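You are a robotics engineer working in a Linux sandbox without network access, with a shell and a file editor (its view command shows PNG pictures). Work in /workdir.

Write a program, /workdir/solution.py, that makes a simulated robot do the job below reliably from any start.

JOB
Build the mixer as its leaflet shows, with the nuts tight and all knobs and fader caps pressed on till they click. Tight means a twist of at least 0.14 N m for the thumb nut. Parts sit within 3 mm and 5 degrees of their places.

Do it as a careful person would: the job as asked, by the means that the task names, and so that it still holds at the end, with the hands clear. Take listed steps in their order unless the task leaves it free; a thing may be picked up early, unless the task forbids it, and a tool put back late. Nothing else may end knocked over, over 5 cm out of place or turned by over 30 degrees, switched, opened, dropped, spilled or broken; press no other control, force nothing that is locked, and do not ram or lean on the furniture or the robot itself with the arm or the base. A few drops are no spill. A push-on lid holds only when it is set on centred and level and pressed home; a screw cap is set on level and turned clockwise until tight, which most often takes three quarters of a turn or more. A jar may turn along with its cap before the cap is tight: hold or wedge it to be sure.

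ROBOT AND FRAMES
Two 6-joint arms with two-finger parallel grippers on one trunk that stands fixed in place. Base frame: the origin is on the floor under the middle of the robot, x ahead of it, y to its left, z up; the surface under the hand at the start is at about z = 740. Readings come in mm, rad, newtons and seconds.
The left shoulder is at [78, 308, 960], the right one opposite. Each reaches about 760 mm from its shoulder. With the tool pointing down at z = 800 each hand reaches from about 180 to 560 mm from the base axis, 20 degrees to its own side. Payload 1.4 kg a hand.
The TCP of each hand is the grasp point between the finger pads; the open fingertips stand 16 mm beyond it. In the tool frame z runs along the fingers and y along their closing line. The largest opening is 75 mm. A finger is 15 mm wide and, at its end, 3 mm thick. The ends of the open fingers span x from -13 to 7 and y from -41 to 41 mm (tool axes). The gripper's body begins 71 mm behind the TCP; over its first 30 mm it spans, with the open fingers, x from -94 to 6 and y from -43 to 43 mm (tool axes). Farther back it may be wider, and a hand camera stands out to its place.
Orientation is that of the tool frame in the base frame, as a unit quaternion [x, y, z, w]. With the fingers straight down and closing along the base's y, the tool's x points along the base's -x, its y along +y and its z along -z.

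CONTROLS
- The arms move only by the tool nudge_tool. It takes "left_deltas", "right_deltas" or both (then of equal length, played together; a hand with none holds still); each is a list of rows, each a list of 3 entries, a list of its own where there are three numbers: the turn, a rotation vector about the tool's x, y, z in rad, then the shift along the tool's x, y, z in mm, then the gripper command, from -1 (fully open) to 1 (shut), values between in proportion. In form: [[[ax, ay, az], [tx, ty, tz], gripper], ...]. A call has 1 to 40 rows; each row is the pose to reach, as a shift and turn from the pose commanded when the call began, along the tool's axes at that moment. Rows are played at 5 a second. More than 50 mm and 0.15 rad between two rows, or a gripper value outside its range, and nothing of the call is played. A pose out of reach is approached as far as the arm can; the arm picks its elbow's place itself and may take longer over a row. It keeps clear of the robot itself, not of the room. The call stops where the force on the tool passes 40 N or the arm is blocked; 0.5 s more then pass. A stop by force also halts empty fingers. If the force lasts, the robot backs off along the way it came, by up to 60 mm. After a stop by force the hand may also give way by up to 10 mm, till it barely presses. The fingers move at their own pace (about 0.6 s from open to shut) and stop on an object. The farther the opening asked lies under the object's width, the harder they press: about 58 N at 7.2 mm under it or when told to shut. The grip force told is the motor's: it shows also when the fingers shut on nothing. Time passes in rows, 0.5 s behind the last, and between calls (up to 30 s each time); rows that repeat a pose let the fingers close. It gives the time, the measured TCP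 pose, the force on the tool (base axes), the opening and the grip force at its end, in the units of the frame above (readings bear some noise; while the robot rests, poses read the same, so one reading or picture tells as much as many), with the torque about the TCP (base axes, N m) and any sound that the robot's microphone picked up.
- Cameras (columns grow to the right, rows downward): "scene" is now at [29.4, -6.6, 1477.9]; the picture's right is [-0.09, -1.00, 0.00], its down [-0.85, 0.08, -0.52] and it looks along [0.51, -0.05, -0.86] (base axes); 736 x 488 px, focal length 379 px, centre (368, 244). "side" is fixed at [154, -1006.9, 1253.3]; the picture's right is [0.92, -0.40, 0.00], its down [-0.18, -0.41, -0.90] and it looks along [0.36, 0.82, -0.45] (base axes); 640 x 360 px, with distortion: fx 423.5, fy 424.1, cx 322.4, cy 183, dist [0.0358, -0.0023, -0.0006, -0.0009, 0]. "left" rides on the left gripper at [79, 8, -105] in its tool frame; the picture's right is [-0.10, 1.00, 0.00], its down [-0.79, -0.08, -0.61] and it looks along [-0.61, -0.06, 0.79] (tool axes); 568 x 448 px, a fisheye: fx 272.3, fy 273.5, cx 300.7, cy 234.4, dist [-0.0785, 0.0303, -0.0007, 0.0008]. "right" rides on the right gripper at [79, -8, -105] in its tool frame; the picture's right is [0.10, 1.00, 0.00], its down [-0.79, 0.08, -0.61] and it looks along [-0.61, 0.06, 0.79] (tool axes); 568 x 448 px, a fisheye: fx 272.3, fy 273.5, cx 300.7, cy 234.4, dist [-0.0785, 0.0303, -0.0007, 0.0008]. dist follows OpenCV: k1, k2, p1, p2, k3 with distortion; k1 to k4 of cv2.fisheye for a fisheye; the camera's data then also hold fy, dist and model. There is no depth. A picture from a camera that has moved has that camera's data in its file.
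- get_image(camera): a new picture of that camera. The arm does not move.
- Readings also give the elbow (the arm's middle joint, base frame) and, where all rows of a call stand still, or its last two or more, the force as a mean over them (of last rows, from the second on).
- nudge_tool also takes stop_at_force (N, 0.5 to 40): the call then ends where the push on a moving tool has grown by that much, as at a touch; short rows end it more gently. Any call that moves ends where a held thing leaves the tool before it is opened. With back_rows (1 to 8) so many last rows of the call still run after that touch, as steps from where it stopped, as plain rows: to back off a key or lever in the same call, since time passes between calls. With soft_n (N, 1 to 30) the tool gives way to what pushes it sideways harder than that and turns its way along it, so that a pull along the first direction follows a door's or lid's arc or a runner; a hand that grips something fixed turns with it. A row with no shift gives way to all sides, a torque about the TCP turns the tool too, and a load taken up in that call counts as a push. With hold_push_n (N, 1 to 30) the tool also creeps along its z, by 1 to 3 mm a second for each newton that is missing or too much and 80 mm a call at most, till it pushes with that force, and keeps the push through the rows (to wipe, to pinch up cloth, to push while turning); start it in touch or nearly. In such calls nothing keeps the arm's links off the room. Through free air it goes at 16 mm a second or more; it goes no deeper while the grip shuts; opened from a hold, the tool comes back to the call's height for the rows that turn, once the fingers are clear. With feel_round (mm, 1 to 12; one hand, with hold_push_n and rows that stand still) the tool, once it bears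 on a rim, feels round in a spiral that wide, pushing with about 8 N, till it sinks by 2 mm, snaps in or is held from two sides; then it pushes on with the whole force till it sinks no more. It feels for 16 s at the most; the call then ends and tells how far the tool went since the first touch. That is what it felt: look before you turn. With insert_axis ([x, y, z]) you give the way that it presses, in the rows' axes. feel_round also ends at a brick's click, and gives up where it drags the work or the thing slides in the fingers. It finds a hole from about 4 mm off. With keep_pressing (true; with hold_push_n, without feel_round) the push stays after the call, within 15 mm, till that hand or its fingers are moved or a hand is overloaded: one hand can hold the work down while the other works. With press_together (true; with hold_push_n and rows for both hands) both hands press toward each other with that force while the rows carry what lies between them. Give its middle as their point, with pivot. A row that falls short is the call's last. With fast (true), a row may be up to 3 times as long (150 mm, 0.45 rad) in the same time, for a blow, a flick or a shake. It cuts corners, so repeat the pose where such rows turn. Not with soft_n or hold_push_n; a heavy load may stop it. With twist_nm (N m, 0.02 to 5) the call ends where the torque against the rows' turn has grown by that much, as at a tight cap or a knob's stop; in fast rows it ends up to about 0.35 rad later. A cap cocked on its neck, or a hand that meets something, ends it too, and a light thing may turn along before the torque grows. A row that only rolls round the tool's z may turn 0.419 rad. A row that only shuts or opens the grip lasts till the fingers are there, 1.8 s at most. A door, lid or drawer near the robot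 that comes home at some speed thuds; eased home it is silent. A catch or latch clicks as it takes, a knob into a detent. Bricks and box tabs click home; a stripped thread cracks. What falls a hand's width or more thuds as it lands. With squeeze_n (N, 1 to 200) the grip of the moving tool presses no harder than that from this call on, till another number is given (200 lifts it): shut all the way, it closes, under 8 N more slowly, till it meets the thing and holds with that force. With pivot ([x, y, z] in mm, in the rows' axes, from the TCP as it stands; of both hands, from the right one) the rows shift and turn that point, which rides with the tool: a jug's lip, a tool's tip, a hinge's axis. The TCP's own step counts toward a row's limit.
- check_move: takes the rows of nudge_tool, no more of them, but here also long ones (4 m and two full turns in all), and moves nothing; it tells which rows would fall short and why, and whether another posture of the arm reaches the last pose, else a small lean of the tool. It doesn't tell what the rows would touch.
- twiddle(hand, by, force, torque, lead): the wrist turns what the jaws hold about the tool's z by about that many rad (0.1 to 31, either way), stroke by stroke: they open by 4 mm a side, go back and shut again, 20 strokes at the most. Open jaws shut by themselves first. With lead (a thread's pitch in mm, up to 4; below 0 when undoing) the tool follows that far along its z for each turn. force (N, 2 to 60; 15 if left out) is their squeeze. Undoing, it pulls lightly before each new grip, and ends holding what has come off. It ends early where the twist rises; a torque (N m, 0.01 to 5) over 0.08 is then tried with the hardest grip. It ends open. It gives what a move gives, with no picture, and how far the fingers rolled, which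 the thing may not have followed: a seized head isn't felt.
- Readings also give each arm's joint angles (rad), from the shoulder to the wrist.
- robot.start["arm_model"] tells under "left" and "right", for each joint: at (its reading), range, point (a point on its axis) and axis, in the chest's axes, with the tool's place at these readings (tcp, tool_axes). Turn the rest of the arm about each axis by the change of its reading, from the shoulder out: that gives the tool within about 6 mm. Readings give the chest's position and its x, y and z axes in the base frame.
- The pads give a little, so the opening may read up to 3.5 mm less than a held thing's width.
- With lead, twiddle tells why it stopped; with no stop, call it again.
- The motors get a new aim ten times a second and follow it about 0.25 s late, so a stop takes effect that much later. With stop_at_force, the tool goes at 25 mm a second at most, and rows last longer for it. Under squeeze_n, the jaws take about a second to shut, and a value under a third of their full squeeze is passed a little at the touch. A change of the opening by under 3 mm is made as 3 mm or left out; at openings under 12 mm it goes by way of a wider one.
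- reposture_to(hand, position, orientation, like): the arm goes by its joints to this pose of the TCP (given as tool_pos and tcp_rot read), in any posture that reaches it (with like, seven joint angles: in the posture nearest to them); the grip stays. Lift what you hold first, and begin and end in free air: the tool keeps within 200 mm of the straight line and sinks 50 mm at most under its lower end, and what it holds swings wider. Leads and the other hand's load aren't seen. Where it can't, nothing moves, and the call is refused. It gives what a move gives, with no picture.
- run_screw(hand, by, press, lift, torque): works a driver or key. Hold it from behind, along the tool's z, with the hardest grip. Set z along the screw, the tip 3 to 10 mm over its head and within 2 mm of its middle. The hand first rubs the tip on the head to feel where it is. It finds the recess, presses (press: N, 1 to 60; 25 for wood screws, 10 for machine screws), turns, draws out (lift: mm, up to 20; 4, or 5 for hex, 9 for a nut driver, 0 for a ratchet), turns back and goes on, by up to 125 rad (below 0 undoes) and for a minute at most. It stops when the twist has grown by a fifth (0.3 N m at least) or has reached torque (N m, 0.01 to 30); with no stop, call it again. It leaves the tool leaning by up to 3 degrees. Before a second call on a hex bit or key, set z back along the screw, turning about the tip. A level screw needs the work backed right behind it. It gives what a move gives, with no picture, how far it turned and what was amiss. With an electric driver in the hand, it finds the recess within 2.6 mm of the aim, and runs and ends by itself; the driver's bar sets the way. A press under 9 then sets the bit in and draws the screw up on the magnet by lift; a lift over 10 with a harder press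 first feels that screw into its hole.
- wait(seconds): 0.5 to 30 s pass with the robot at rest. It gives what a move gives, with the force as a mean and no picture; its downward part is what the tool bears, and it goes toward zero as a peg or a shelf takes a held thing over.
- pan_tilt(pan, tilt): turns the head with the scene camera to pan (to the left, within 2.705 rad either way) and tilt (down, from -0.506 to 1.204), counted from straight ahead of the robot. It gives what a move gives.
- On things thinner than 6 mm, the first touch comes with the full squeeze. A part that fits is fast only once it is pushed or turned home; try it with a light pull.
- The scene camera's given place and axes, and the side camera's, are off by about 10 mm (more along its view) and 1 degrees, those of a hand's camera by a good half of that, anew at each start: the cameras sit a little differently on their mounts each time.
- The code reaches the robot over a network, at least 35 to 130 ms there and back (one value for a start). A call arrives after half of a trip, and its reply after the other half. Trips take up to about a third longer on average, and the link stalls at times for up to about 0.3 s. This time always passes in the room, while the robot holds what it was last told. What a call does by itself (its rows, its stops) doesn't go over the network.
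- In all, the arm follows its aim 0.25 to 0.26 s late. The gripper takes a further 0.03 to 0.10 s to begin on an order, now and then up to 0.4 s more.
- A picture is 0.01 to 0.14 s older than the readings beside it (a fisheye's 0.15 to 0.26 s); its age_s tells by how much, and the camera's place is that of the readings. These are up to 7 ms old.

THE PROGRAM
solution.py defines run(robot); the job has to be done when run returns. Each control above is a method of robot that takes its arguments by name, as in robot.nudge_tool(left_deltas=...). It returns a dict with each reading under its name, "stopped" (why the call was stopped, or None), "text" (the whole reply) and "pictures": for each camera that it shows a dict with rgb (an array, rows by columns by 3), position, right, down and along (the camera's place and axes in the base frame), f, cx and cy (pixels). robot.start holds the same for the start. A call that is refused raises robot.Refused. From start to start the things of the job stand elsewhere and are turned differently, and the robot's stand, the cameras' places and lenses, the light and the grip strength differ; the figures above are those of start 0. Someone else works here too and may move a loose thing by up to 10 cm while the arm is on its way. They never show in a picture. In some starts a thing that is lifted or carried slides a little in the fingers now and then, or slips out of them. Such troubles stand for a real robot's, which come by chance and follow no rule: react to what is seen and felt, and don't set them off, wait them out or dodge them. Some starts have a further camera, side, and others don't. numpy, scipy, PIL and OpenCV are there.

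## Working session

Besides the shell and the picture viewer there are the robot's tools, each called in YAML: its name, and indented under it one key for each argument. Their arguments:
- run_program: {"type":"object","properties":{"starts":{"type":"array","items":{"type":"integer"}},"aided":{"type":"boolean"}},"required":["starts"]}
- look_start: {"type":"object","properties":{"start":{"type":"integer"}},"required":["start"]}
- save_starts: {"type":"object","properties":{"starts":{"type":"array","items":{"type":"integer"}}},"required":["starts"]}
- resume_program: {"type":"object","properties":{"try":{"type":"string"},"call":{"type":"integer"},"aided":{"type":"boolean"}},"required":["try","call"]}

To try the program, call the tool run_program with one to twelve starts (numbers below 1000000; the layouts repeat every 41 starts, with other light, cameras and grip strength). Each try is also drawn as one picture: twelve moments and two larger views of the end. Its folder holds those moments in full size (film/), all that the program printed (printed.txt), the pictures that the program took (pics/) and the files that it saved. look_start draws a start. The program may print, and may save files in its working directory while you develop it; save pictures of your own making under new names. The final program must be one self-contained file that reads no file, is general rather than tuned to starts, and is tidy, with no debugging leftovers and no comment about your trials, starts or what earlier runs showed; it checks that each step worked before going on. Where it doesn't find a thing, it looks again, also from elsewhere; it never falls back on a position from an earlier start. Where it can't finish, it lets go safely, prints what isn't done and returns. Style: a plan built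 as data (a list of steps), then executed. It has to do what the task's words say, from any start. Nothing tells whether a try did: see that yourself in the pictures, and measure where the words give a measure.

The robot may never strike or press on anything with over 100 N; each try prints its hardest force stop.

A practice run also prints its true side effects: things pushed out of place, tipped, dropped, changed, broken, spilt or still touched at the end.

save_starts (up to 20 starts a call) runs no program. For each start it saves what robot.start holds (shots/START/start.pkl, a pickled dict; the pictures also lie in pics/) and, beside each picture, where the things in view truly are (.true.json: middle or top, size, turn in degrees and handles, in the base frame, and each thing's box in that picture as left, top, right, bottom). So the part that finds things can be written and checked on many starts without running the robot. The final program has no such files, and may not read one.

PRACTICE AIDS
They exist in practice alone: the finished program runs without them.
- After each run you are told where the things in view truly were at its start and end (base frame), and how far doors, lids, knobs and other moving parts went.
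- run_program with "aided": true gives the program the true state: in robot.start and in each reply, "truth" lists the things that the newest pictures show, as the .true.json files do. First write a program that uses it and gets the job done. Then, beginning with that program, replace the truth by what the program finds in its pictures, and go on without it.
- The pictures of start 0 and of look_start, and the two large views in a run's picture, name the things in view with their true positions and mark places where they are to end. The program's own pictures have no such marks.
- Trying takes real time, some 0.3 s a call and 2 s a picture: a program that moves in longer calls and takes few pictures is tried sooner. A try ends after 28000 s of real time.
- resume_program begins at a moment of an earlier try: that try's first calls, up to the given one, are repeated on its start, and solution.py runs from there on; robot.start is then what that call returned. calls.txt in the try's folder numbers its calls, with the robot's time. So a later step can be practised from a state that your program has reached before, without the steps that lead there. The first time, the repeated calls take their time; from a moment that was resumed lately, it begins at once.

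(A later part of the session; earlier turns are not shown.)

```bash
cd /workdir; cat src/i_parts.py src/j_plan.py; cat hx.py sm.py o.sh; ls runs | tail -12
```

```text
# ---------------------------------------------------------------- nuts, knobs and caps

HANDOVER = shift(0, -68, PLATE_TOP)  # a free spot on the faceplate that both hands reach
# Where a part is tried on its pin, ahead and aside of where the camera puts the pin, likeliest first.
SEARCH = [(0, 0)] + sorted(((1.2 * (i + j % 2 / 2), 1.0 * j) for i in range(-3, 4) for j in range(-2, 3)),
                           key=lambda offset: np.hypot(offset[0], 1.4 * offset[1]))[:19]
TIGHTENING = (0.22, 0.3)  # N m, at the nut's first stop and at the one that confirms it


class Assembly(Handling):
    """Puts the small parts on the closed mixer."""

    def fetch(self, seat):
        """Takes a part in a grip that suits its seat, by way of the hand-over spot if need be; gives the arm."""
        self.place_case()
        for _ in range(3):
            part, transfer = self.planner.fitting(seat)
            if np.isfinite(transfer.cost):
                self.pick(part, transfer)
                return transfer.arm
            spot = self.bench.place("case") @ HANDOVER
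            options = [(part, self.planner.transfer(part, spot)) for part in self.bench.parts if part.kind == seat.kind]
            part, transfer = min(options, key=lambda option: option[1].cost)
            if not np.isfinite(transfer.cost):
                break
            self.pick(part, transfer)
            self.set_down(transfer.arm, spot)
        raise Trouble(f"the {seat.kind} part is out of reach")

    def touch(self, arm, goal, case):
        """Lowers a hand through a goal until its part bears lightly on something, and takes a look.

        Gives the view, the case's pose in it, and the part's pose in the case's frame.
        """
        arm.drop_to(shift(z=4) @ goal)
        for depth in (7, 13):
            arm.move(shift(z=-depth) @ goal, step=2.1, rest=2)
            if gap_between(goal, arm.pose)[5] > 2.5 - depth:
                break
        view = View(arm)
        seen = view.camera @ self.bench.fit(view, "case", case, 8).pose
        return view, seen, inv(seen) @ view.tool @ arm.load.pose

    def thread(self, arm, seat):
        """Slips the part in a hand over its pin; gives the case's pose.

        A first touch beside the hole tells how high the part sits in the fingers, which the camera alone cannot.
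        """
        case, pin = self.hover(arm, "case", seat.top, 12, 2.0), seat.top[:3, 3]
        view, seen, part = self.touch(arm, case @ seat.top @ inv(arm.load.pose) @ shift(y=4.5), case)
        if abs(part[2, 3] - pin[2]) > 7:
            raise Trouble(f"the {seat.kind} part does not meet its pin")
        sight = part[:3, 3] + 8 * UP - (inv(seen) @ view.camera)[:3, 3]
        self.refit(view, "case", seen, inv(view.tool) @ seen @ shift(*sight * (pin[2] - part[2, 3]) / sight[2]) @ part)
        goal, make_up = seat.top @ inv(arm.load.pose), np.zeros(2)
        for ahead, aside in SEARCH:
            wanted = (ahead * np.cross(goal[:3, 1], UP) + aside * goal[:3, 1])[:2]
            off = self.touch(arm, case @ shift(*wanted + make_up) @ goal, case)[2][:3, 3] - pin
            if off[2] < (-1.3 if seat.kind == "nut" else -4):
                if norm(off[:2]) < 3.5:
                    return case
                break
            make_up += 0.7 * np.clip(wanted - off[:2], -2, 2)
        raise Trouble(f"the {seat.kind} part does not go over its pin")

    def height_on_pin(self, view, case, seat):
        """How far over its seat a picture shows a part, or None. case: the case's pose in the camera's frame."""
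        home = case @ seat.home
        others = [view.fingers, (self.bench.model("case", without=seat) + GROUND, case)]
        fits = [Fit(view.picture, PART_MODELS[seat.kind], home, (0.005, 0.005, 0.02, 0.5, 0.5, 8), others, home @ shift(z=z),
                    (4, 3, 2, 2), 2.0) for z in (0, 3, 6)]
        fit = max(fits, key=lambda fit: fit.quality)
        return (inv(home) @ fit.pose)[2, 3] if fit.quality > 0.45 and view.is_coloured_like(seat.kind, fit.pose) else None

    def leave_on_pin(self, arm, seat):
        """Lets go of a part that is on its pin, and looks whether it has stayed there."""
        self.let_go(arm, arm.opening + 13, 85)
        self.bench.fitted.append(seat)
        if self.height_on_pin(*self.look_at_case(arm), seat) is None:
            if all(self.height_on_pin(*self.look_at_case(other, anew=True), seat) is None for other in self.rig.arms):
                self.bench.fitted.remove(seat)
                raise Trouble(f"the {seat.kind} part has not stayed on its pin")

    def press(self, arm, goal, clicks):
        """Presses down beyond a goal, harder and harder, until the count of clicks has grown."""
        for depth in range(8, 52, 4):
            if self.rig.clicks > clicks or arm.force[2] > 33 or gap_between(goal, arm.pose)[5] < -7:
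                break
            if arm.move(shift(z=-depth) @ goal, step=2.1, rest=2)["stopped"]:
                break
        return self.rig.clicks > clicks

    def fit_knob(self, seat):
        """Puts a knob or a fader cap on its pin and presses it on until it clicks."""
        if seat not in self.bench.fitted:
            arm = self.fetch(seat)
            clicks = self.rig.clicks
            case = self.thread(arm, seat)
            seat.fast = self.press(arm, case @ seat.home @ inv(arm.load.pose), clicks)
            self.leave_on_pin(arm, seat)
        if not seat.fast:
            top = seat.home @ shift(z=max(solid.corners[:, 2].max() for solid in PART_MODELS[seat.kind]))
            arm, hold = self.planner.poke(top)
            self.park(self.rig.other(arm))
            goal = self.hover(arm, "case", top @ hold, 16, 1.0, 0) @ top @ hold
            seat.fast = self.press(arm, goal, self.rig.clicks)
            self.let_go(arm, 0)
        if not seat.fast:
            raise Trouble(f"the {seat.kind} part does not click")

    def fit_nut(self, seat):
        """Starts a thumb nut on its stud, runs it down and tightens it."""
        if seat not in self.bench.fitted:
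            arm = self.fetch(seat)
            home = self.thread(arm, seat) @ seat.home
            poses = home @ shift(z=-2) @ turned(np.arange(0, -2.5, -0.13)) @ inv(home) @ arm.pose
            relief = self.bench.obstacles()
            relief[norm(GRID - home[:2, 3], axis=-1) < 16] = PLATE_TOP
            free = (ease(poses, arm.side) > 0) & (clearance(poses, arm.opening + 13, relief) > 0)
            arm.move(*shift(z=-4) @ poses[:max(np.logical_and.accumulate(free).sum(), 1)], twist_nm=0.3)
            self.leave_on_pin(arm, seat)
        self.screw_down(seat)

    def screw_down(self, seat):
        """Turns a nut stroke by stroke until the twist has risen twice running, and looks whether it is down."""
        arm, hold, angle = self.planner.stroke(seat)
        holds = seat.home @ shift(z=1.5) @ turned(np.linspace(0, -angle, int(angle / 0.135) + 2)) @ hold
        self.park(self.rig.other(arm))
        case = self.hover(arm, "case", holds[0], 22, 1.5, 32)
        arm.lower(case @ holds[0])
        stops = 0
        for _ in range(int(20 * np.pi / angle)):
            aims = [arm.aim_for(T) for T in case @ holds]
            reached = int(np.argmin([norm(gap_between(arm.aim, aim)[:3]) for aim in aims]))
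            back = [arm.aim] * 2 + aims[reached::-1] + aims[:1]
            self.rig.play({arm: back + aims[:1] * 2}, [32] * len(back) + [0] * 2, squeeze_n=200)
            if not 14 < arm.opening < 22:
                raise Trouble("the fingers missed the nut")
            reply = self.rig.play({arm: aims + aims[-1:]}, twist_nm=TIGHTENING[stops])
            stops = stops + 1 if "torque grew" in (reply["stopped"] or "") else 0
            if stops == len(TIGHTENING):
                break
        self.let_go(arm, 32, 85)
        height = self.height_on_pin(*self.look_at_case(arm), seat)
        seat.fast = stops == len(TIGHTENING) and height is not None and height < 2.5
        if not seat.fast:
            raise Trouble("the nut is not tight")

    def inspect(self):
        """Looks the finished mixer over with both hands and takes them out of the way."""
        unseen = list(self.bench.fitted)
        for arm in self.rig.arms:
            view, case = self.look_at_case(arm, anew=True)
            heights = {seat: self.height_on_pin(view, case, seat) for seat in unseen}
            unseen = [seat for seat, height in heights.items() if height is None or height > 3.5]
            self.park(arm)
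        if unseen:
            raise Trouble("not seen in place: " + ", ".join(seat.kind for seat in unseen))

    def free_hands(self):
        """Puts down whatever the hands hold and parks them."""
        for arm in self.rig.arms:
            if arm.load:
                self.put_back(arm)
            elif arm.pose[2, 3] < TABLE + CRUISE - 15:
                self.let_go(arm, max(arm.width, min(arm.opening + 13, FULL_OPENING)))
        for arm in self.rig.arms:
            self.park(arm)

    def put_back(self, arm):
        bench, load = self.bench, arm.load
        arm.relax()
        if load.kind == "card":
            self.slide_in(arm, "rack", shift(RACK_SLOTS[load.origin], 0, RACK_FLOOR))
            bench.racked.add(load.origin)
        elif load.kind == "plate":
            now, place = levelled(arm.pose @ load.pose), bench.place("plate")
            height = OVER_CASE if now[2, 3] > TABLE + 8 else 0.0
            now[2, 3] = TABLE
            paths = [glide(now, place, turn) for turn in turns_between(now, place)]
            self.carry_plate(arm, max(paths, key=lambda path: min(ease(path @ inv(load.pose), arm.side).min(), 0)), height)
            self.leave_plate(arm, place)
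        else:
            arm.rise(95)
            self.set_down(arm, self.planner.spot_for(arm))


# ---------------------------------------------------------------- the plan

ATTEMPTS = 5
CHANNELS = COLUMNS[:3]


def make_plan():
    """The leaflet's steps: what each is called, the method that does it and that method's arguments."""
    return [
        ("case in front of the robot", Assembly.place_case),
        *[(f"card of channel {k + 1}", Assembly.fit_card, k) for k in range(3)],
        ("main card", Assembly.fit_card, 3),
        ("faceplate", Assembly.fit_plate),
        *[(f"thumb nut {k + 1}", Assembly.fit_nut, Seat("nut", x, y)) for k, (x, y) in enumerate(STUDS)],
        *[(f"red gain knob {k + 1}", Assembly.fit_knob, Seat("red", x, GAIN_ROW)) for k, x in enumerate(CHANNELS)],
        *[(f"blue tone knob {k + 1}", Assembly.fit_knob, Seat("blue", x, TONE_ROW)) for k, x in enumerate(CHANNELS)],
        ("black main knob", Assembly.fit_knob, Seat("black", COLUMNS[3], MAIN_ROW)),
        ("yellow knob", Assembly.fit_knob, Seat("yellow", COLUMNS[3], GAIN_ROW)),
        *[(f"fader cap {k + 1}", Assembly.fit_knob, Seat("cap", x, FADER_ROW)) for k, x in enumerate(CHANNELS)],
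        ("last look", Assembly.inspect),
    ]


def carry_out(work, title, action, *arguments):
    """Does one step; after a setback it frees the hands, looks round again and has another go."""
    for attempt in range(ATTEMPTS):
        try:
            if attempt or work.bench.table is None:
                work.free_hands()
                work.bench.survey()
            action(work, *arguments)
            return True
        except (Trouble, ValueError, work.rig.robot.Refused) as trouble:
            print(f"{title}: {trouble}")
    return False


def run(robot):
    work, plan = Assembly(robot), make_plan()
    for done, step in enumerate(plan):
        if not carry_out(work, *step):
            try:
                work.free_hands()
            except (Trouble, ValueError, robot.Refused) as trouble:
                print(f"while letting go: {trouble}")
            print("Not done:", ", ".join(title for title, *_ in plan[done:]))
            return
    print("The mixer is built.")
import json,pickle,time,numpy as np
import mixer as M
from mixer import *
np.set_printoptions(precision=2,suppress=True,linewidth=170)
class Log:
    def __init__(s,robot): s.r=robot; s.start=robot.start; s.Refused=robot.Refused; s.f=open('log.jsonl','w'); s.n=0; s.t=0; s.w('start',{},robot.start); s.last=robot.start
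    def w(s,n,k,r):
        d={a:b for a,b in r.items() if a not in('pictures','text')}; d['extra']=extra(r)
        s.f.write(json.dumps({'n':s.n,'call':n,'args':{a:(len(b) if a.endswith('deltas') else b) for a,b in k.items()},'r':d},default=lambda o:o.tolist())+'\n'); s.f.flush()
    def __getattr__(s,n):
        def f(**k):
            r=getattr(s.r,n)(**k); s.n+=1; s.w(n,k,r); s.last=r; s.t=r.get('time',s.t); return r
        return f
def extra(r): return [l[:400] for l in r['text'].split('\n') if l and not l.startswith(('left_','right_','time','chest','head','left joints','right joints','stops so far','stopped in row'))]
def find(r,n): return [t for t in r['truth'] if t['name']==n]
def say(a,t='',goal=None):
    r=a.rig.robot.last; g=gap_between(a.aim,a.reading) if goal is None else gap_between(goal,a.pose)
    print(t,a.name[0],'#%d'%a.rig.robot.n,'p',a.pose[:3,3].round(1),'e',g[3:].round(1),(g[:3]/DEG).round(1),'F',a.force,'T',a.torque,'op',a.opening,(r.get('stopped') or '')[8:90],*extra(r))
MODELS={'rack':rack_model()+[b for x in RACK_SLOTS for b in card_model(x==22,x,6)]+GROUND,'case':case_model()+GROUND,'plate':plate_model()+GROUND}
def init(rig,st):
    for n,k,off in(('main card','rack',-22),('mixer case','case',0),('faceplate','plate',0)):
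        t=find(st,n)[0]; rig.calibration.put(k,on_table(*t['centre'][:2],t['yaw']*DEG)@shift(off))
    for a in rig.arms: a.find_fingers(Picture(st['pictures'][a.name]))
def see(a,k,slide=40,model=None,others=(),pic=None):
    pic=pic or a.picture(); cal=a.rig.calibration; g=inv(a.camera)@cal.place(k)
    f=locate(pic,model or MODELS[k],g,LOOSE,[a.fingers(),*others],slide); X=inv(a.tool_in_camera)@f.pose
    ok=f.quality>.6 and cal.learn(k,a.reading,a.side,X); W=a.pose@X; d=gap_between(cal.place(k),W)
    print(' see',k,'#%d'%a.rig.robot.n,'q%.2f'%f.quality,len(f.outline),ok,'mis%.0f'%getattr(cal,'misfit',0),'jump',(f.pose@inv(g)@a.tool_in_camera-a.tool_in_camera)[:3,3].round(1),'res',d[3:].round(1),(d[:3]/DEG).round(1))
    return W
def dump(rig,name,**k):
    st=dict(cal=rig.calibration,arms=[{a:b for a,b in vars(x).items() if a!='rig'} for x in rig.arms],k=k); pickle.dump(st,open(f'st_{name}.pkl','wb')); print('DUMP',name,rig.robot.n)
def restore(robot,path):
    st=pickle.load(open(path,'rb')); rig=Rig.__new__(Rig); rig.robot=robot; rig.calibration=st['cal']; rig.arms=[]
    for d in st['arms']: a=Arm.__new__(Arm); vars(a).update(d); a.rig=rig; rig.arms.append(a)
    rig.left,rig.right=rig.arms; return rig,st['k']
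def tip(place,yaw,tilt): return hand_pose(place,yaw*DEG,tilt*DEG)@shift(-1,0,-16)
def held(a,model,guess,t='',pic=None,slide=20):
    pic=pic or a.picture(); f=locate(pic,model,a.tool_in_camera@guess,(.1,.1,.1,10,10,10),[a.fingers()],slide); X=inv(a.tool_in_camera)@f.pose; d=untwist(inv(guess)@X)
    print(' held',t,'#%d'%a.rig.robot.n,'q%.2f'%f.quality,len(f.outline),d[3:].round(1),(d[:3]/DEG).round(1),'world lean',(rotation_vector(inv(levelled(a.pose@X))@a.pose@X)/DEG).round(1)); return X,pic
MODELS['closed']=closed_model()+GROUND
def part_on_table(a,kind,p,yaw=0,slide=30):
    pic=a.picture(); C=a.camera; g=inv(C)@on_table(p[0],p[1],yaw)
    f=locate(pic,PART_MODELS[kind]+GROUND,g,(1e-3,1e-3,.5 if kind=='cap' else 1e-3,30,30,.7),[a.fingers()],slide,roll=0,zoom=0)
    W=C@f.pose; r=W[:3,3]-C[:3,3]; w=C[:3,3]+r*(740-C[2,3])/r[2]
    f=Fit(pic,PART_MODELS[kind]+GROUND,inv(C)@on_table(w[0],w[1],yaw_of(W)),(1e-3,1e-3,.5 if kind=='cap' else 1e-3,30,30,.7),[a.fingers()],spacing=2,reaches=(4,2.5,2)); W=C@f.pose
    print(' part',kind,'#%d'%a.rig.robot.n,'q%.2f'%f.quality,len(f.outline),W[:3,3].round(1),'moved',(W[:2,3]-p[:2]).round(1),'yaw %.1f'%(yaw_of(W)/DEG)); return levelled(W)
def part_held(a,kind,X,pic=None,sp=(.02,.02,.02,3,3,1)):
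    pic=pic or a.picture(); f=Fit(pic,PART_MODELS[kind],a.tool_in_camera@X,sp,[a.fingers()],spacing=2,reaches=(6,4,2.5,2)); Y=inv(a.tool_in_camera)@f.pose; d=untwist(inv(X)@Y)
    print(' held',kind,'#%d'%a.rig.robot.n,'q%.2f'%f.quality,len(f.outline),d[3:].round(1),(d[:3]/DEG).round(1)); return Y,pic
def truly(robot,n,near):
    ts=find(robot.last,n); t=min(ts,key=lambda t:norm(np.subtract(t['centre'][:2],near[:2]))) if ts else None; print(' truth',t and {k:v for k,v in t.items() if k not in('name','size','box')})
import functools,traceback
def trace(robot,cls,names,fmt=None):
    for n in names:
        def wrap_(f,n=n):
            @functools.wraps(f)
            def g(self,*a,**k):
                n0=robot.n
                try: r=f(self,*a,**k)
                except Exception as e: print(f'[{n0}-{robot.n}] {n} RAISED {e!r}'); raise
                print(f'[{n0}-{robot.n}]',n,*[short(x) for x in a],'->',short(r) if r is not None else ''); return r
            return g
        setattr(cls,n,wrap_(getattr(cls,n)))
def short(x):
    if isinstance(x,Arm): return x.name[0].upper()+'(op%.1f)'%x.opening
    if isinstance(x,Part): return '%s(%.0f,%.0f)'%(x.kind,*x.place)
    if isinstance(x,Transfer): return 'T(%s,%.0f,w%d,tilt%.0f)'%(x.arm.name[0],x.cost,x.width,np.arccos(-x.take[2,2])/DEG)
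    if isinstance(x,Load): return x.kind
    if isinstance(x,Seat): return '%s@%d,%d'%(x.kind,*x.home[:2,3])
    if isinstance(x,View): return 'v'+x.arm.name[0]
    if isinstance(x,np.ndarray) and x.shape==(4,4): return '(%.1f,%.1f,%.1f;%.1f)'%(*x[:3,3],yaw_of(x)/DEG)
    if isinstance(x,np.ndarray) and x.ndim==3: return 'path%d>%s'%(len(x),short(x[-1]))
    if isinstance(x,float): return '%.2f'%x
    if isinstance(x,(tuple,list)): return '['+' '.join(short(y) for y in x)+']'
    return str(x)[:60]
def verbose(robot):
    old=Bench.learn
    def learn(self,view,thing,fit):
        before=self.place(thing); ok=old(self,view,thing,fit); W=view.camera@fit.pose; d=gap_between(self.place(thing),W); j=gap_between(before,self.place(thing))
        if self.table is not None or not ok: print('    see',thing,view.arm.name[0],'#%d'%robot.n,'q%.2f'%fit.quality,len(fit.outline),'' if ok else 'REJECTED','jump',j[3:5].round(1),'res',d[3:].round(1),(d[:3]/DEG).round(1))
        return ok
    Bench.learn=learn
    oc=Rig.call
    def call(self,control,**k):
        r=oc(self,control,**k); e=[x for x in extra(r) if not x.startswith('The grip now')]
        if r.get('stopped') or e: print('    #%d'%robot.n,(r.get('stopped') or '')[:150],*e)
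        return r
    Rig.call=call
def keep(w,name):
    pickle.dump(dict(bench={k:v for k,v in vars(w.bench).items() if k!='rig'},arms=[{a:b for a,b in vars(x).items() if a!='rig'} for x in w.rig.arms]),open(f'st_{name}.pkl','wb'))
def revive(cls,robot,path):
    st=pickle.load(open(path,'rb')); w=cls.__new__(cls); rig=w.rig=Rig.__new__(Rig); rig.robot=robot; rig.clicks=0; rig.calibration=st['bench']['calibration']; rig.arms=[]
    for d in st['arms']: a=Arm.__new__(Arm); vars(a).update(d); a.rig=rig; rig.arms.append(a)
    rig.left,rig.right=rig.arms; w.bench=Bench(rig); vars(w.bench).update(st['bench']); w.planner=Planner(w.bench); return w
import contextlib,sys
@contextlib.contextmanager
def quiet(tail=3):
    with open('out.txt','w',buffering=1) as f, contextlib.redirect_stdout(f):
        try: yield
        except Exception: traceback.print_exc(file=sys.stdout)
    print(''.join(l[:200].rstrip()+'\n' for l in open('out.txt').readlines()[-tail:]))
def record(robot):
    old=View.__init__; f=open('views.pkl','wb'); cnt=[0]
    def init(self,arm):
        old(self,arm); pickle.dump(dict(n=robot.n,name=arm.name,position=robot.last['pictures'][arm.name]['position'],tool=self.tool,tic=arm.tool_in_camera,opening=arm.opening,tint=arm.table_tint,load=arm.load and (arm.load.kind,arm.load.pose),things={k:arm.rig.calibration.place(k) for k in Calibration.THINGS},truth=robot.last.get('truth')),f); f.flush()
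    View.__init__=init

def harness(robot):
    robot=Log(robot); verbose(robot); record(robot)
    trace(robot,Handling,'hover pick set_down drag_case slide_in check_card take_plate lay_plate leave_plate check_plate'.split())
    trace(robot,Assembly,'thread press height_on_pin screw_down free_hands put_back'.split())
    oh=Assembly.touch; ot=Assembly.thread; cur=[None]
    def thread(self,arm,seat): cur[0]=seat; return ot(self,arm,seat)
    def touch(self,arm,goal,case):
        r=oh(self,arm,goal,case); off=r[2][:3,3]-cur[0].top[:3,3]; ac=(inv(case)@goal)[:3,1]; print('    held (%.1f,%.1f,%.1f)'%(off@np.cross(ac,UP),off@ac,off[2])); return r
    Assembly.touch=touch; Assembly.thread=thread
    os_=Bench.survey
    def survey(self):
        os_(self); print('SURVEY #%d'%robot.n,*[k+short(self.place(k)) for k in self.things()],*[short(p) for p in self.parts])
    Bench.survey=survey
    oc=M.carry_out; cnt=[0]
    def carry_out(work,title,*a):
        print('STEP',title,'#%d t%.0f'%(robot.n,robot.t)); keep(work,str(robot.n)); return oc(work,title,*a)
    M.carry_out=carry_out
    return robot
def go_on(robot,path,title):
    w=revive(Assembly,robot,path)
    for x in w.rig.arms: x.read(robot.start)
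    plan=make_plan(); k=[p[0] for p in plan].index(title)
    for step in plan[k:]:
        if not M.carry_out(w,*step): print('GAVE UP',step[0]); w.free_hands(); break
    else: print('built')
import sys,re,glob
# compact summary of a run's out.txt
for f in sorted(glob.glob(f'runs/{sys.argv[1]}*/out.txt')):
    print('==',f); line=''
    for l in open(f):
        l=l.rstrip()
        if l.startswith('STEP'): print(line[:400]); line=l[5:]+':'; continue
        if l.startswith('    see') and 'REJ' not in l: continue
        if l.startswith('    held'): line+=' '+l[9:]; continue
        m=re.match(r'\[(\d+)-(\d+)\] (\w+) (.*)',l)
        if m:
            n,rest=m[3],m[4]
            if 'RAISED' in rest: continue
            if n=='touch': line+=' %.1f'%float(rest.split('->')[1])
            elif n=='height_on_pin': line+=' H'+rest.split('->')[1].strip()
            elif n=='pick': line+=' pick '+rest.replace(' ->','').strip()
            elif n=='press': line+=' press%d%s'%(int(m[2])-int(m[1]),rest.split('->')[1].strip()[:1])
            elif n in('hover','thread','check_card','check_plate'): pass
            else: line+=' %s[%s]'%(n,m[2])
        elif 'torque grew' in l: line+=' tw'
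        elif 'heard: snap' in l and 'stopped' not in l: line+=' snap'
        elif l.startswith('SURVEY'): line+=' SURVEY%s(%d parts)'%(l.split()[1],len(re.findall(r'(?:nut|red|blue|yellow|black|cap)\(',l)))
        else: print(line[:400]); print('  !!',l.strip()[:170]); line='   '
    print(line[:400])
#!/bin/sh
# o.sh run [pattern to drop]
grep -v '^  File\|^    [a-z]\+[.( ]*[(=:]\|~~\|\^^\|^Traceback\|^    raise\|^    try\|^    [a-z_.]*(' runs/$1*/out.txt | grep -v "${2:-XXXX}" | cut -c1-${3:-190}
026_start17
027_start17
028_start17
029_start17
030_start1
030_start10
030_start12
030_start13
030_start16
030_start2
030_start4
030_start7
```

```bash
cd /workdir; cat src/h_work.py
```

```text
# ---------------------------------------------------------------- handling the large things

class Handling:
    """Takes, carries and sets down things, always by what the hand's camera shows just before."""

    def __init__(self, robot):
        self.rig = Rig(robot)
        self.bench = Bench(self.rig)
        self.planner = Planner(self.bench)
        for arm in self.rig.arms:
            arm.find_fingers(Picture(robot.start["pictures"][arm.name]))

    def park(self, arm):
        goal = outlook(arm, *PARKING)
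        if norm(gap_between(arm.pose, goal)[3:]) > 40:
            arm.travel(goal)

    def carry(self, arm, goal):
        arm.follow(self.planner.low_way(arm, goal), step=20)

    def hover(self, arm, thing, place, height, within=1.0, width=None):
        """Brings a hand, or what it holds, over a place on a large thing; gives the thing's pose as seen from there."""
        def over(T, height):
            return backed(T @ place @ (inv(arm.load.pose) if arm.load else np.eye(4)), height)

        if arm.load and arm.load.kind in PART_MODELS:
            self.carry(arm, arm.within_reach(over(self.bench.place(thing), height + 10)))
        else:
            arm.travel(arm.raised(over(self.bench.place(thing), 0)), width)
        for _ in range(6):
            view = View(arm)
            seen = self.bench.sight(view, thing)
            if arm.load:
                self.refit(view, thing, seen, arm.load.pose)
            goal = over(seen, height)
            miss = gap_between(arm.pose, goal)
            if norm(miss[3:]) < within + 1 and norm(miss[:3]) < 1.5 * DEG:
                return seen
            if ease(goal, arm.side) < -0.15:
                raise Trouble(f"the {thing} is out of reach")
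            if norm(miss[3:5]) > 12:
                arm.travel(goal)
            arm.settle(goal, within, 1 * DEG, 3, known=norm(miss[3:5]) > 12)
        raise Trouble(f"the hand does not come to rest over the {thing}")

    def refit(self, view, thing, seen, guess):
        """Measures how a card or part sits in the fingers. A part's height is taken from the guess."""
        arm, load = view.arm, view.arm.load
        spread = (0.05, 0.01, 0.01, 1, 4, 4) if load.kind == "card" else (0.01, 0.01, 0.02, 3, 3, 0.2)
        behind = [view.fingers, (self.bench.model(thing) + GROUND, inv(view.camera) @ seen)]
        fit = Fit(view.picture, load.solids, arm.tool_in_camera @ guess, spread, behind, reaches=(8, 5, 3, 2, 2), spacing=2.0)
        load.pose = inv(arm.tool_in_camera) @ fit.pose if fit.quality > 0.45 else guess
        return fit

    def close_on(self, arm, load):
        arm.grip(0)
        if not load.least < arm.opening < load.most:
            raise Trouble(f"the fingers missed the {load.kind}")
        arm.load = load

    def let_go(self, arm, width, height=CRUISE):
        arm.relax()
        arm.load = None
        arm.grip(width)
        arm.rise(height)

    def pick(self, part, transfer):
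        """Takes a loose part off the table or the faceplate."""
        arm, bench = transfer.arm, self.bench
        self.park(self.rig.other(arm))
        before = part.pose
        for aside in ((0, 0, 45), (-20, 50, 85), (-20, -50, 85)):
            arm.travel(arm.within_reach(shift(*aside) @ before @ transfer.take), transfer.width + 12)
            view = View(arm)
            if before[2, 3] > TABLE + 30:
                on_case = inv(bench.place("case")) @ before
                part.pose = levelled(bench.sight(view, "case") @ on_case)
            else:
                bench.notice(view)
            found = view.find_part(part.kind, part.pose)
            if found is not None:
                break
        else:
            raise Trouble(f"the {part.kind} part is not where it was")
        yaw = wrap(yaw_of(found) - yaw_of(before), np.pi) if part.kind == "cap" else 0.0
        part.pose = pose(about_z(yaw_of(before) + yaw), found[:3, 3])
        over = arm.within_reach(shift(z=17) @ part.pose @ transfer.take)
        arm.move(arm.within_reach(shift(z=aside[2]) @ part.pose @ transfer.take), over)
        arm.settle(over, 1.5, 1.5 * DEG, 3, known=True)
        arm.lower(part.pose @ transfer.take)
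        self.close_on(arm, Load(part.kind, PART_MODELS[part.kind], transfer.leave, transfer.width - 4.5, transfer.width + 3))
        bench.parts.remove(part)

    def set_down(self, arm, spot):
        """Stands the part in a hand on the table or the faceplate."""
        goal, kind = spot @ inv(arm.load.pose), arm.load.kind
        self.carry(arm, arm.within_reach(shift(z=14) @ goal))
        arm.settle(shift(z=5) @ goal, 2, 1 * DEG, 2)
        arm.move(shift(z=-3) @ goal, step=3)
        self.let_go(arm, arm.opening + 14)
        self.bench.parts.append(Part(kind, spot))

    def clear(self, path, half):
        """Moves the loose parts out of a large thing's path."""
        for _ in range(24):
            options = []
            for part in self.planner.in_the_way(path, half, 20):
                spots = self.planner.spots(part, lambda places: outside(path, half, places).min(0) > 36)
                transfers = ((self.planner.transfer(part, spot, 8), spot) for spot in spots[:120:3])
                options += itertools.islice(((t, spot, part) for t, spot in transfers if np.isfinite(t.cost)), 1)
                if options:
                    break
            if not options:
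                return
            transfer, spot, part = options[0]
            self.pick(part, transfer)
            self.set_down(transfer.arm, spot)

    def place_case(self):
        """Draws the case within easy reach of both hands, its faders' side towards the robot."""
        for _ in range(8):
            path = self.planner.case_way()
            if path is None:
                return
            self.clear(path, CASE_HALF)
            self.drag_case(path)
        raise Trouble("the case does not get to its place")

    def drag_case(self, path):
        tracks, arms = self.planner.case_grips(path), self.rig.arms
        self.rig.move({arm: [arm.raised(arm.pose), arm.raised(tracks[arm][0])] for arm in arms}, 22)
        for arm in arms:
            hold = inv(path[0]) @ tracks[arm][0]
            goal = self.hover(arm, "case", hold, 14, 1.5) @ hold
            if norm(gap_between(goal, tracks[arm][0])[3:]) > 20:
                raise Trouble("the case has been moved")
            arm.lower(goal)
            tracks[arm] = shift(*gap_between(tracks[arm][0], goal)[3:] + 7 * UP) @ tracks[arm]
        self.rig.play({arm: [arm.aim] * 3 for arm in arms}, 0, squeeze_n=200)
        if not all(1.5 < arm.opening < 12 for arm in arms):
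            raise Trouble("the fingers missed the case")
        stopped = self.rig.drag(tracks)
        self.rig.move({arm: [shift(z=tracks[arm][0, 2, 3] - 7 - arm.pose[2, 3]) @ arm.pose] for arm in arms}, step=5)
        self.rig.play({arm: [arm.aim] * 3 for arm in arms}, 22)
        reached = norm(tracks[arms[0]][:, :3, 3] - arms[0].pose[:3, 3], axis=1).argmin()
        self.rig.move({arm: [arm.within_reach(shift(z=22) @ arm.pose), arm.raised(arm.pose)] for arm in arms}, step=20)
        self.rig.calibration.put("case", path[reached])
        for arm in arms:
            self.bench.sight(View(arm), "case")
        if stopped:
            raise Trouble("the case stuck on its way")

    def fit_card(self, column):
        """Moves a card from the rack into its slot in the case."""
        bench, main = self.bench, column == 3
        if column in bench.carded:
            return self.check_card(self.rig.left, column)
        self.place_case()
        slot = MAIN_SLOT if main else min(bench.racked - {MAIN_SLOT})
        start, end = shift(RACK_SLOTS[slot], 0, RACK_FLOOR), shift(COLUMNS[column], 0, CASE_FLOOR)
        arm, hold = self.planner.card_grip(main, bench.place("rack") @ start, bench.place("case") @ end)
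        self.park(self.rig.other(arm))
        goal = self.hover(arm, "rack", start @ hold, 44, width=26) @ start @ hold
        arm.lower(goal)
        self.close_on(arm, Load("card", card_model(main), hold, *((0.4, 4) if main else (6, 13))))
        bench.racked.remove(slot)
        arm.load.origin = slot
        arm.move(shift(z=30) @ goal, arm.within_reach(shift(z=65) @ goal), step=12)
        self.slide_in(arm, "case", end)
        bench.carded.add(column)
        self.check_card(arm, column)

    def slide_in(self, arm, thing, seat):
        """Lowers the card in a hand into a slot, presses it home and lets go."""
        for _ in range(4):
            goal = self.hover(arm, thing, seat, 42, 0.8) @ seat @ inv(arm.load.pose)
            arm.move(goal, step=5)
            if gap_between(goal, arm.pose)[5] < 8:
                arm.move(shift(z=-10) @ goal, step=3, rest=2)
                if gap_between(goal, arm.pose)[5] < 2.5:
                    return self.let_go(arm, 26)
            arm.relax()
            arm.move(arm.within_reach(shift(z=62) @ goal), step=12)
        raise Trouble("the card does not go into its slot")

    def look_at_case(self, arm, anew=False):
        """A view of the case from over it, and the case's pose in that camera's frame."""
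        case = self.bench.place("case")
        if anew or outside(case, CASE_HALF, arm.pose[:2, 3])[0] > 25:
            self.park(self.rig.other(arm))
            arm.travel(arm.within_reach(case @ hand_pose((-20 * arm.side, -20, 150), (90 - 30 * arm.side) * DEG, 8 * DEG)))
        view = View(arm)
        return view, inv(view.camera) @ self.bench.sight(view, "case")

    def check_card(self, arm, column):
        view, case = self.look_at_case(arm)
        seat = case @ shift(COLUMNS[column], 0, CASE_FLOOR)
        others = case_model() + [s for k in self.bench.carded - {column} for s in card_model(k == 3, COLUMNS[k], CASE_FLOOR)]
        fit = Fit(view.picture, card_model(column == 3), seat, (0.02, 0.03, 0.02, 3, 3, 3),
                  [view.fingers, (others, case)], reaches=(6, 4, 2.5, 2), spacing=2.5)
        if fit.quality < 0.45 or norm(untwist(inv(seat) @ fit.pose)[3:]) > 4:
            raise Trouble("the card does not sit in its slot")

    def fit_plate(self):
        """Brings the faceplate within reach, in several moves if need be, and lays it on the case."""
        bench, arm = self.bench, None
        for _ in range(7):
            if bench.closed:
                return self.check_plate(self.rig.left if arm is None else self.rig.other(arm))
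            self.place_case()
            arm = self.rig.left if bench.place("plate")[1, 3] > bench.place("case")[1, 3] else self.rig.right
            hold, path, height = self.planner.plate_leg(arm)
            if height == OVER_CASE:
                self.lay_plate(arm, hold, path)
            else:
                self.clear(path[-1:] if height else path, PLATE_HALF)
                self.park(self.rig.other(arm))
                self.take_plate(arm, hold, path[0], height)
                self.carry_plate(arm, path, height)
                self.leave_plate(arm, path[-1])
        raise Trouble("the faceplate does not get onto the case")

    def take_plate(self, arm, hold, expected, height):
        seen = self.hover(arm, "plate", hold, 36, 1.5, 28)
        if norm(gap_between(seen, expected)[3:5]) > 20:
            raise Trouble("the faceplate has been moved")
        arm.lower(seen @ hold)
        self.close_on(arm, Load("plate", plate_model(), hold, 3, 14))
        if height:
            arm.move(arm.within_reach(shift(z=OVER_PARTS) @ seen @ hold), step=10)
            view = View(arm)
            fit = locate(view.picture, plate_model(), view.held[0][1], (0.1, 0.1, 0.1, 10, 10, 10), [view.fingers], 25)
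            held = inv(arm.tool_in_camera) @ fit.pose
            if fit.quality < 0.6 or (arm.pose @ held)[2, 3] < TABLE + 15:
                raise Trouble("the faceplate does not hang in the fingers")
            arm.load.pose = held

    def carry_plate(self, arm, path, height):
        goals = [arm.within_reach(shift(z=height) @ T @ inv(arm.load.pose)) for T in path]
        if arm.move(*goals, step=20, rest=3)["stopped"] if height else self.rig.drag({arm: goals}):
            raise Trouble("the faceplate met something")

    def leave_plate(self, arm, place):
        arm.move(shift(z=-3) @ place @ inv(arm.load.pose), step=6, rest=2)
        self.rig.calibration.put("plate", arm.pose @ arm.load.pose)
        self.let_go(arm, 28)
        self.bench.sight(View(arm), "plate")

    def lay_plate(self, arm, hold, path):
        """One hand lays the faceplate over the shafts and studs while the other one's camera watches."""
        bench, watcher = self.bench, self.rig.other(arm)
        self.park(arm)
        post = bench.place("case") @ hand_pose((-120 * watcher.side, -40, 165), 90 * DEG, 20 * DEG)
        watcher.travel(watcher.within_reach(post), FULL_OPENING)
        self.take_plate(arm, hold, path[0], OVER_CASE)
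        case = bench.sight(View(watcher), "case")
        if norm(gap_between(case, path[-1])[3:5]) > 20:
            raise Trouble("the case has been moved")
        self.carry_plate(arm, path, OVER_CASE)

        def watch():
            view = View(watcher)
            fit = locate(view.picture, plate_model(), inv(view.camera) @ arm.pose @ arm.load.pose, LOOSE, [view.fingers], 25)
            if fit.quality < 0.55:
                raise Trouble("the faceplate is not to be seen over the case")
            arm.load.pose = inv(arm.pose) @ view.camera @ fit.pose
            return inv(case) @ view.camera @ fit.pose

        def goal(height):
            return case @ shift(z=height) @ inv(arm.load.pose)

        corners = np.array([(x, y, 0) for x, y in STUDS])
        watch()
        for _ in range(5):
            for _ in range(5):
                arm.settle(goal(SHAFT_TOP + 5), 0.6, 0.3 * DEG, 4)
                off = apply(watch(), corners) - corners - (SHAFT_TOP + 5) * UP
                if norm(off[:, :2], axis=1).max() < 1.1 and abs(off[:, 2]).max() < 3:
                    break
            for height in (STUD_TOP + 3, PLATE_FOOT + 4, PLATE_FOOT - 5):
                arm.move(goal(height), step=3, rest=2)
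                if apply(watch(), corners)[:, 2].max() > max(height + 7, PLATE_FOOT + 3):
                    break
            else:
                self.let_go(arm, 28)
                bench.closed = True
                return
            arm.move(goal(SHAFT_TOP + 10), step=5)
            watch()
        raise Trouble("the faceplate does not go over the shafts")

    def check_plate(self, arm):
        view, case = self.look_at_case(arm)
        seat = case @ shift(z=PLATE_FOOT)
        fit = Fit(view.picture, plate_model(), seat, LOOSE, [view.fingers])
        if fit.quality < 0.6 or norm(untwist(inv(seat) @ fit.pose)[3:]) > 3:
            raise Trouble("the faceplate does not lie flat on the case")
```

```bash
cd /workdir; python3 sm.py 030_start10; cat runs/030_start10/out.txt | head -40; python3 sm.py 030_start1/ | cut -c1-330; python3 sm.py 030_start16 | cut -c1-330 | tail -40
```

```text
== runs/030_start10/out.txt

case in front of the robot #0 t0:
  !! case in front of the robot: the right arm does not reach
   
  !! case in front of the robot: the right arm does not reach
   
  !! case in front of the robot: the right arm does not reach
   
  !! case in front of the robot: the right arm does not reach
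   
  !! case in front of the robot: the right arm does not reach
   
  !! while letting go: the right arm does not reach
   
  !! Not done: case in front of the robot, card of channel 1, card of channel 2, card of channel 3, main card, faceplate, thumb nut 1, thumb nut 2, thumb nut 3, thumb nut 4, r
   
STEP case in front of the robot #0 t0
[0-1] free_hands RAISED Trouble('the right arm does not reach')
case in front of the robot: the right arm does not reach
[1-1] free_hands RAISED Trouble('the right arm does not reach')
case in front of the robot: the right arm does not reach
[1-1] free_hands RAISED Trouble('the right arm does not reach')
case in front of the robot: the right arm does not reach
[1-1] free_hands RAISED Trouble('the right arm does not reach')
case in front of the robot: the right arm does not reach
[1-1] free_hands RAISED Trouble('the right arm does not reach')
case in front of the robot: the right arm does not reach
[1-1] free_hands RAISED Trouble('the right arm does not reach')
while letting go: the right arm does not reach
Not done: case in front of the robot, card of channel 1, card of channel 2, card of channel 3, main card, faceplate, thumb nut 1, thumb nut 2, thumb nut 3, thumb nut 4, red gain knob 1, red gain knob 2, red gain knob 3, blue tone knob 1, blue tone knob 2, blue tone knob 3, black main knob, yellow knob, fader cap 1, fader cap 2, fader cap 3, last look
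   
  !! see rack l #24 q0.80 664 REJECTED jump [0. 0.] res [636.  288.    2.2] [ -0.    0.5 -96.4]
   
  !! see plate r #24 q0.93 261 REJECTED jump [0. 0.] res [ 611.7 -344.6   -1.4] [ -1.4   0.4 -85.3]
    SURVEY#24(16 parts) pick red(422,126) T(l,0,w17,tilt0) set_down[36] pick blue(432,17) T(r,4,w17,tilt0) set_down[48] pick yellow(454,73) T(l,3,w17,tilt0) set_down[62] pick red(395,-121) T(r,0,w17,tilt0) set_down[76] pick blue(429,-65) T(r,0,w17,tilt0) set_down[88] pick nut(390,-50) T(r,0,w19,tilt0) set_down[100] drag_case[124
card of channel 1 #124 t197: slide_in[148]
card of channel 2 #149 t233: slide_in[173]
card of channel 3 #174 t266: slide_in[194]
main card #195 t296: slide_in[215]
faceplate #216 t327: take_plate[226]
  !! faceplate: the faceplate does not go over the shafts
    leave_plate[328] put_back[328] free_hands[330]
  !! see case r #352 q0.76 1287 REJECTED jump [0. 0.] res [ 3.2 37.5  1.7] [-0.1  0.2  2. ]
    SURVEY#352(15 parts) take_plate[366] lay_plate[389]
thumb nut 1 #390 t533: pick nut(356,-305) T(r,15,w19,tilt20) (0.0,5.2,-0.6) (2.1,1.8,0.0) (-0.5,0.2,-2.0)
  !! thumb nut 1: the case is not where it was
    free_hands[423]
  !! see rack l #445 q0.90 340 REJECTED jump [0. 0.] res [-0.2  0.3  1.4] [  -0.2    0.3 -179.9]
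    SURVEY#445(14 parts) tw tw H0.27 screw_down[479]
thumb nut 2 #479 t793: pick nut(465,-285) T(r,0,w19,tilt0) set_down[493] pick nut(365,41) T(l,-6,w19,tilt4) (-1.5,3.0,-1.2) (0.5,-0.0,-2.6) H4.22 tw tw tw H0.84 screw_down[559]
thumb nut 3 #559 t1040:
  !! thumb nut 3: no nut part is to be seen
    free_hands[563]
  !! see rack l #585 q0.90 345 REJECTED jump [0. 0.] res [0.1 0.2 0.8] [  0.2  -0.4 180. ]
    SURVEY#585(13 parts) pick nut(456,190) T(l,6,w19,tilt4) (-0.9,4.2,-0.6) (-0.5,0.4,-1.9) H4.85 tw tw H0.11 screw_down[650]
thumb nut 4 #650 t1299:
  !! thumb nut 4: no nut part is to be seen
    free_hands[654] SURVEY#676(12 parts) pick nut(503,282) T(l,27,w19,tilt32) (0.1,0.4,-2.0) (1.0,-1.0,-1.5) H H H
  !! thumb nut 4: the nut part has not stayed on its pin
    free_hands[709] SURVEY#731(14 parts)
  !! thumb nut 4: no nut part is to be seen
    free_hands[731]
  !! see rack l #753 q0.89 337 REJECTED jump [0. 0.] res [-0.1  0.2  1.2] [  0.1  -0.  179.9]
    SURVEY#753(13 parts)
  !! thumb nut 4: no nut part is to be seen
    free_hands[753] SURVEY#775(13 parts)
  !! thumb nut 4: no nut part is to be seen
    free_hands[776]
  !! Not done: thumb nut 4, red gain knob 1, red gain knob 2, red gain knob 3, blue tone knob 1, blue tone knob 2, blue tone knob 3, black main knob, yellow knob, fader cap 1,
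   
```

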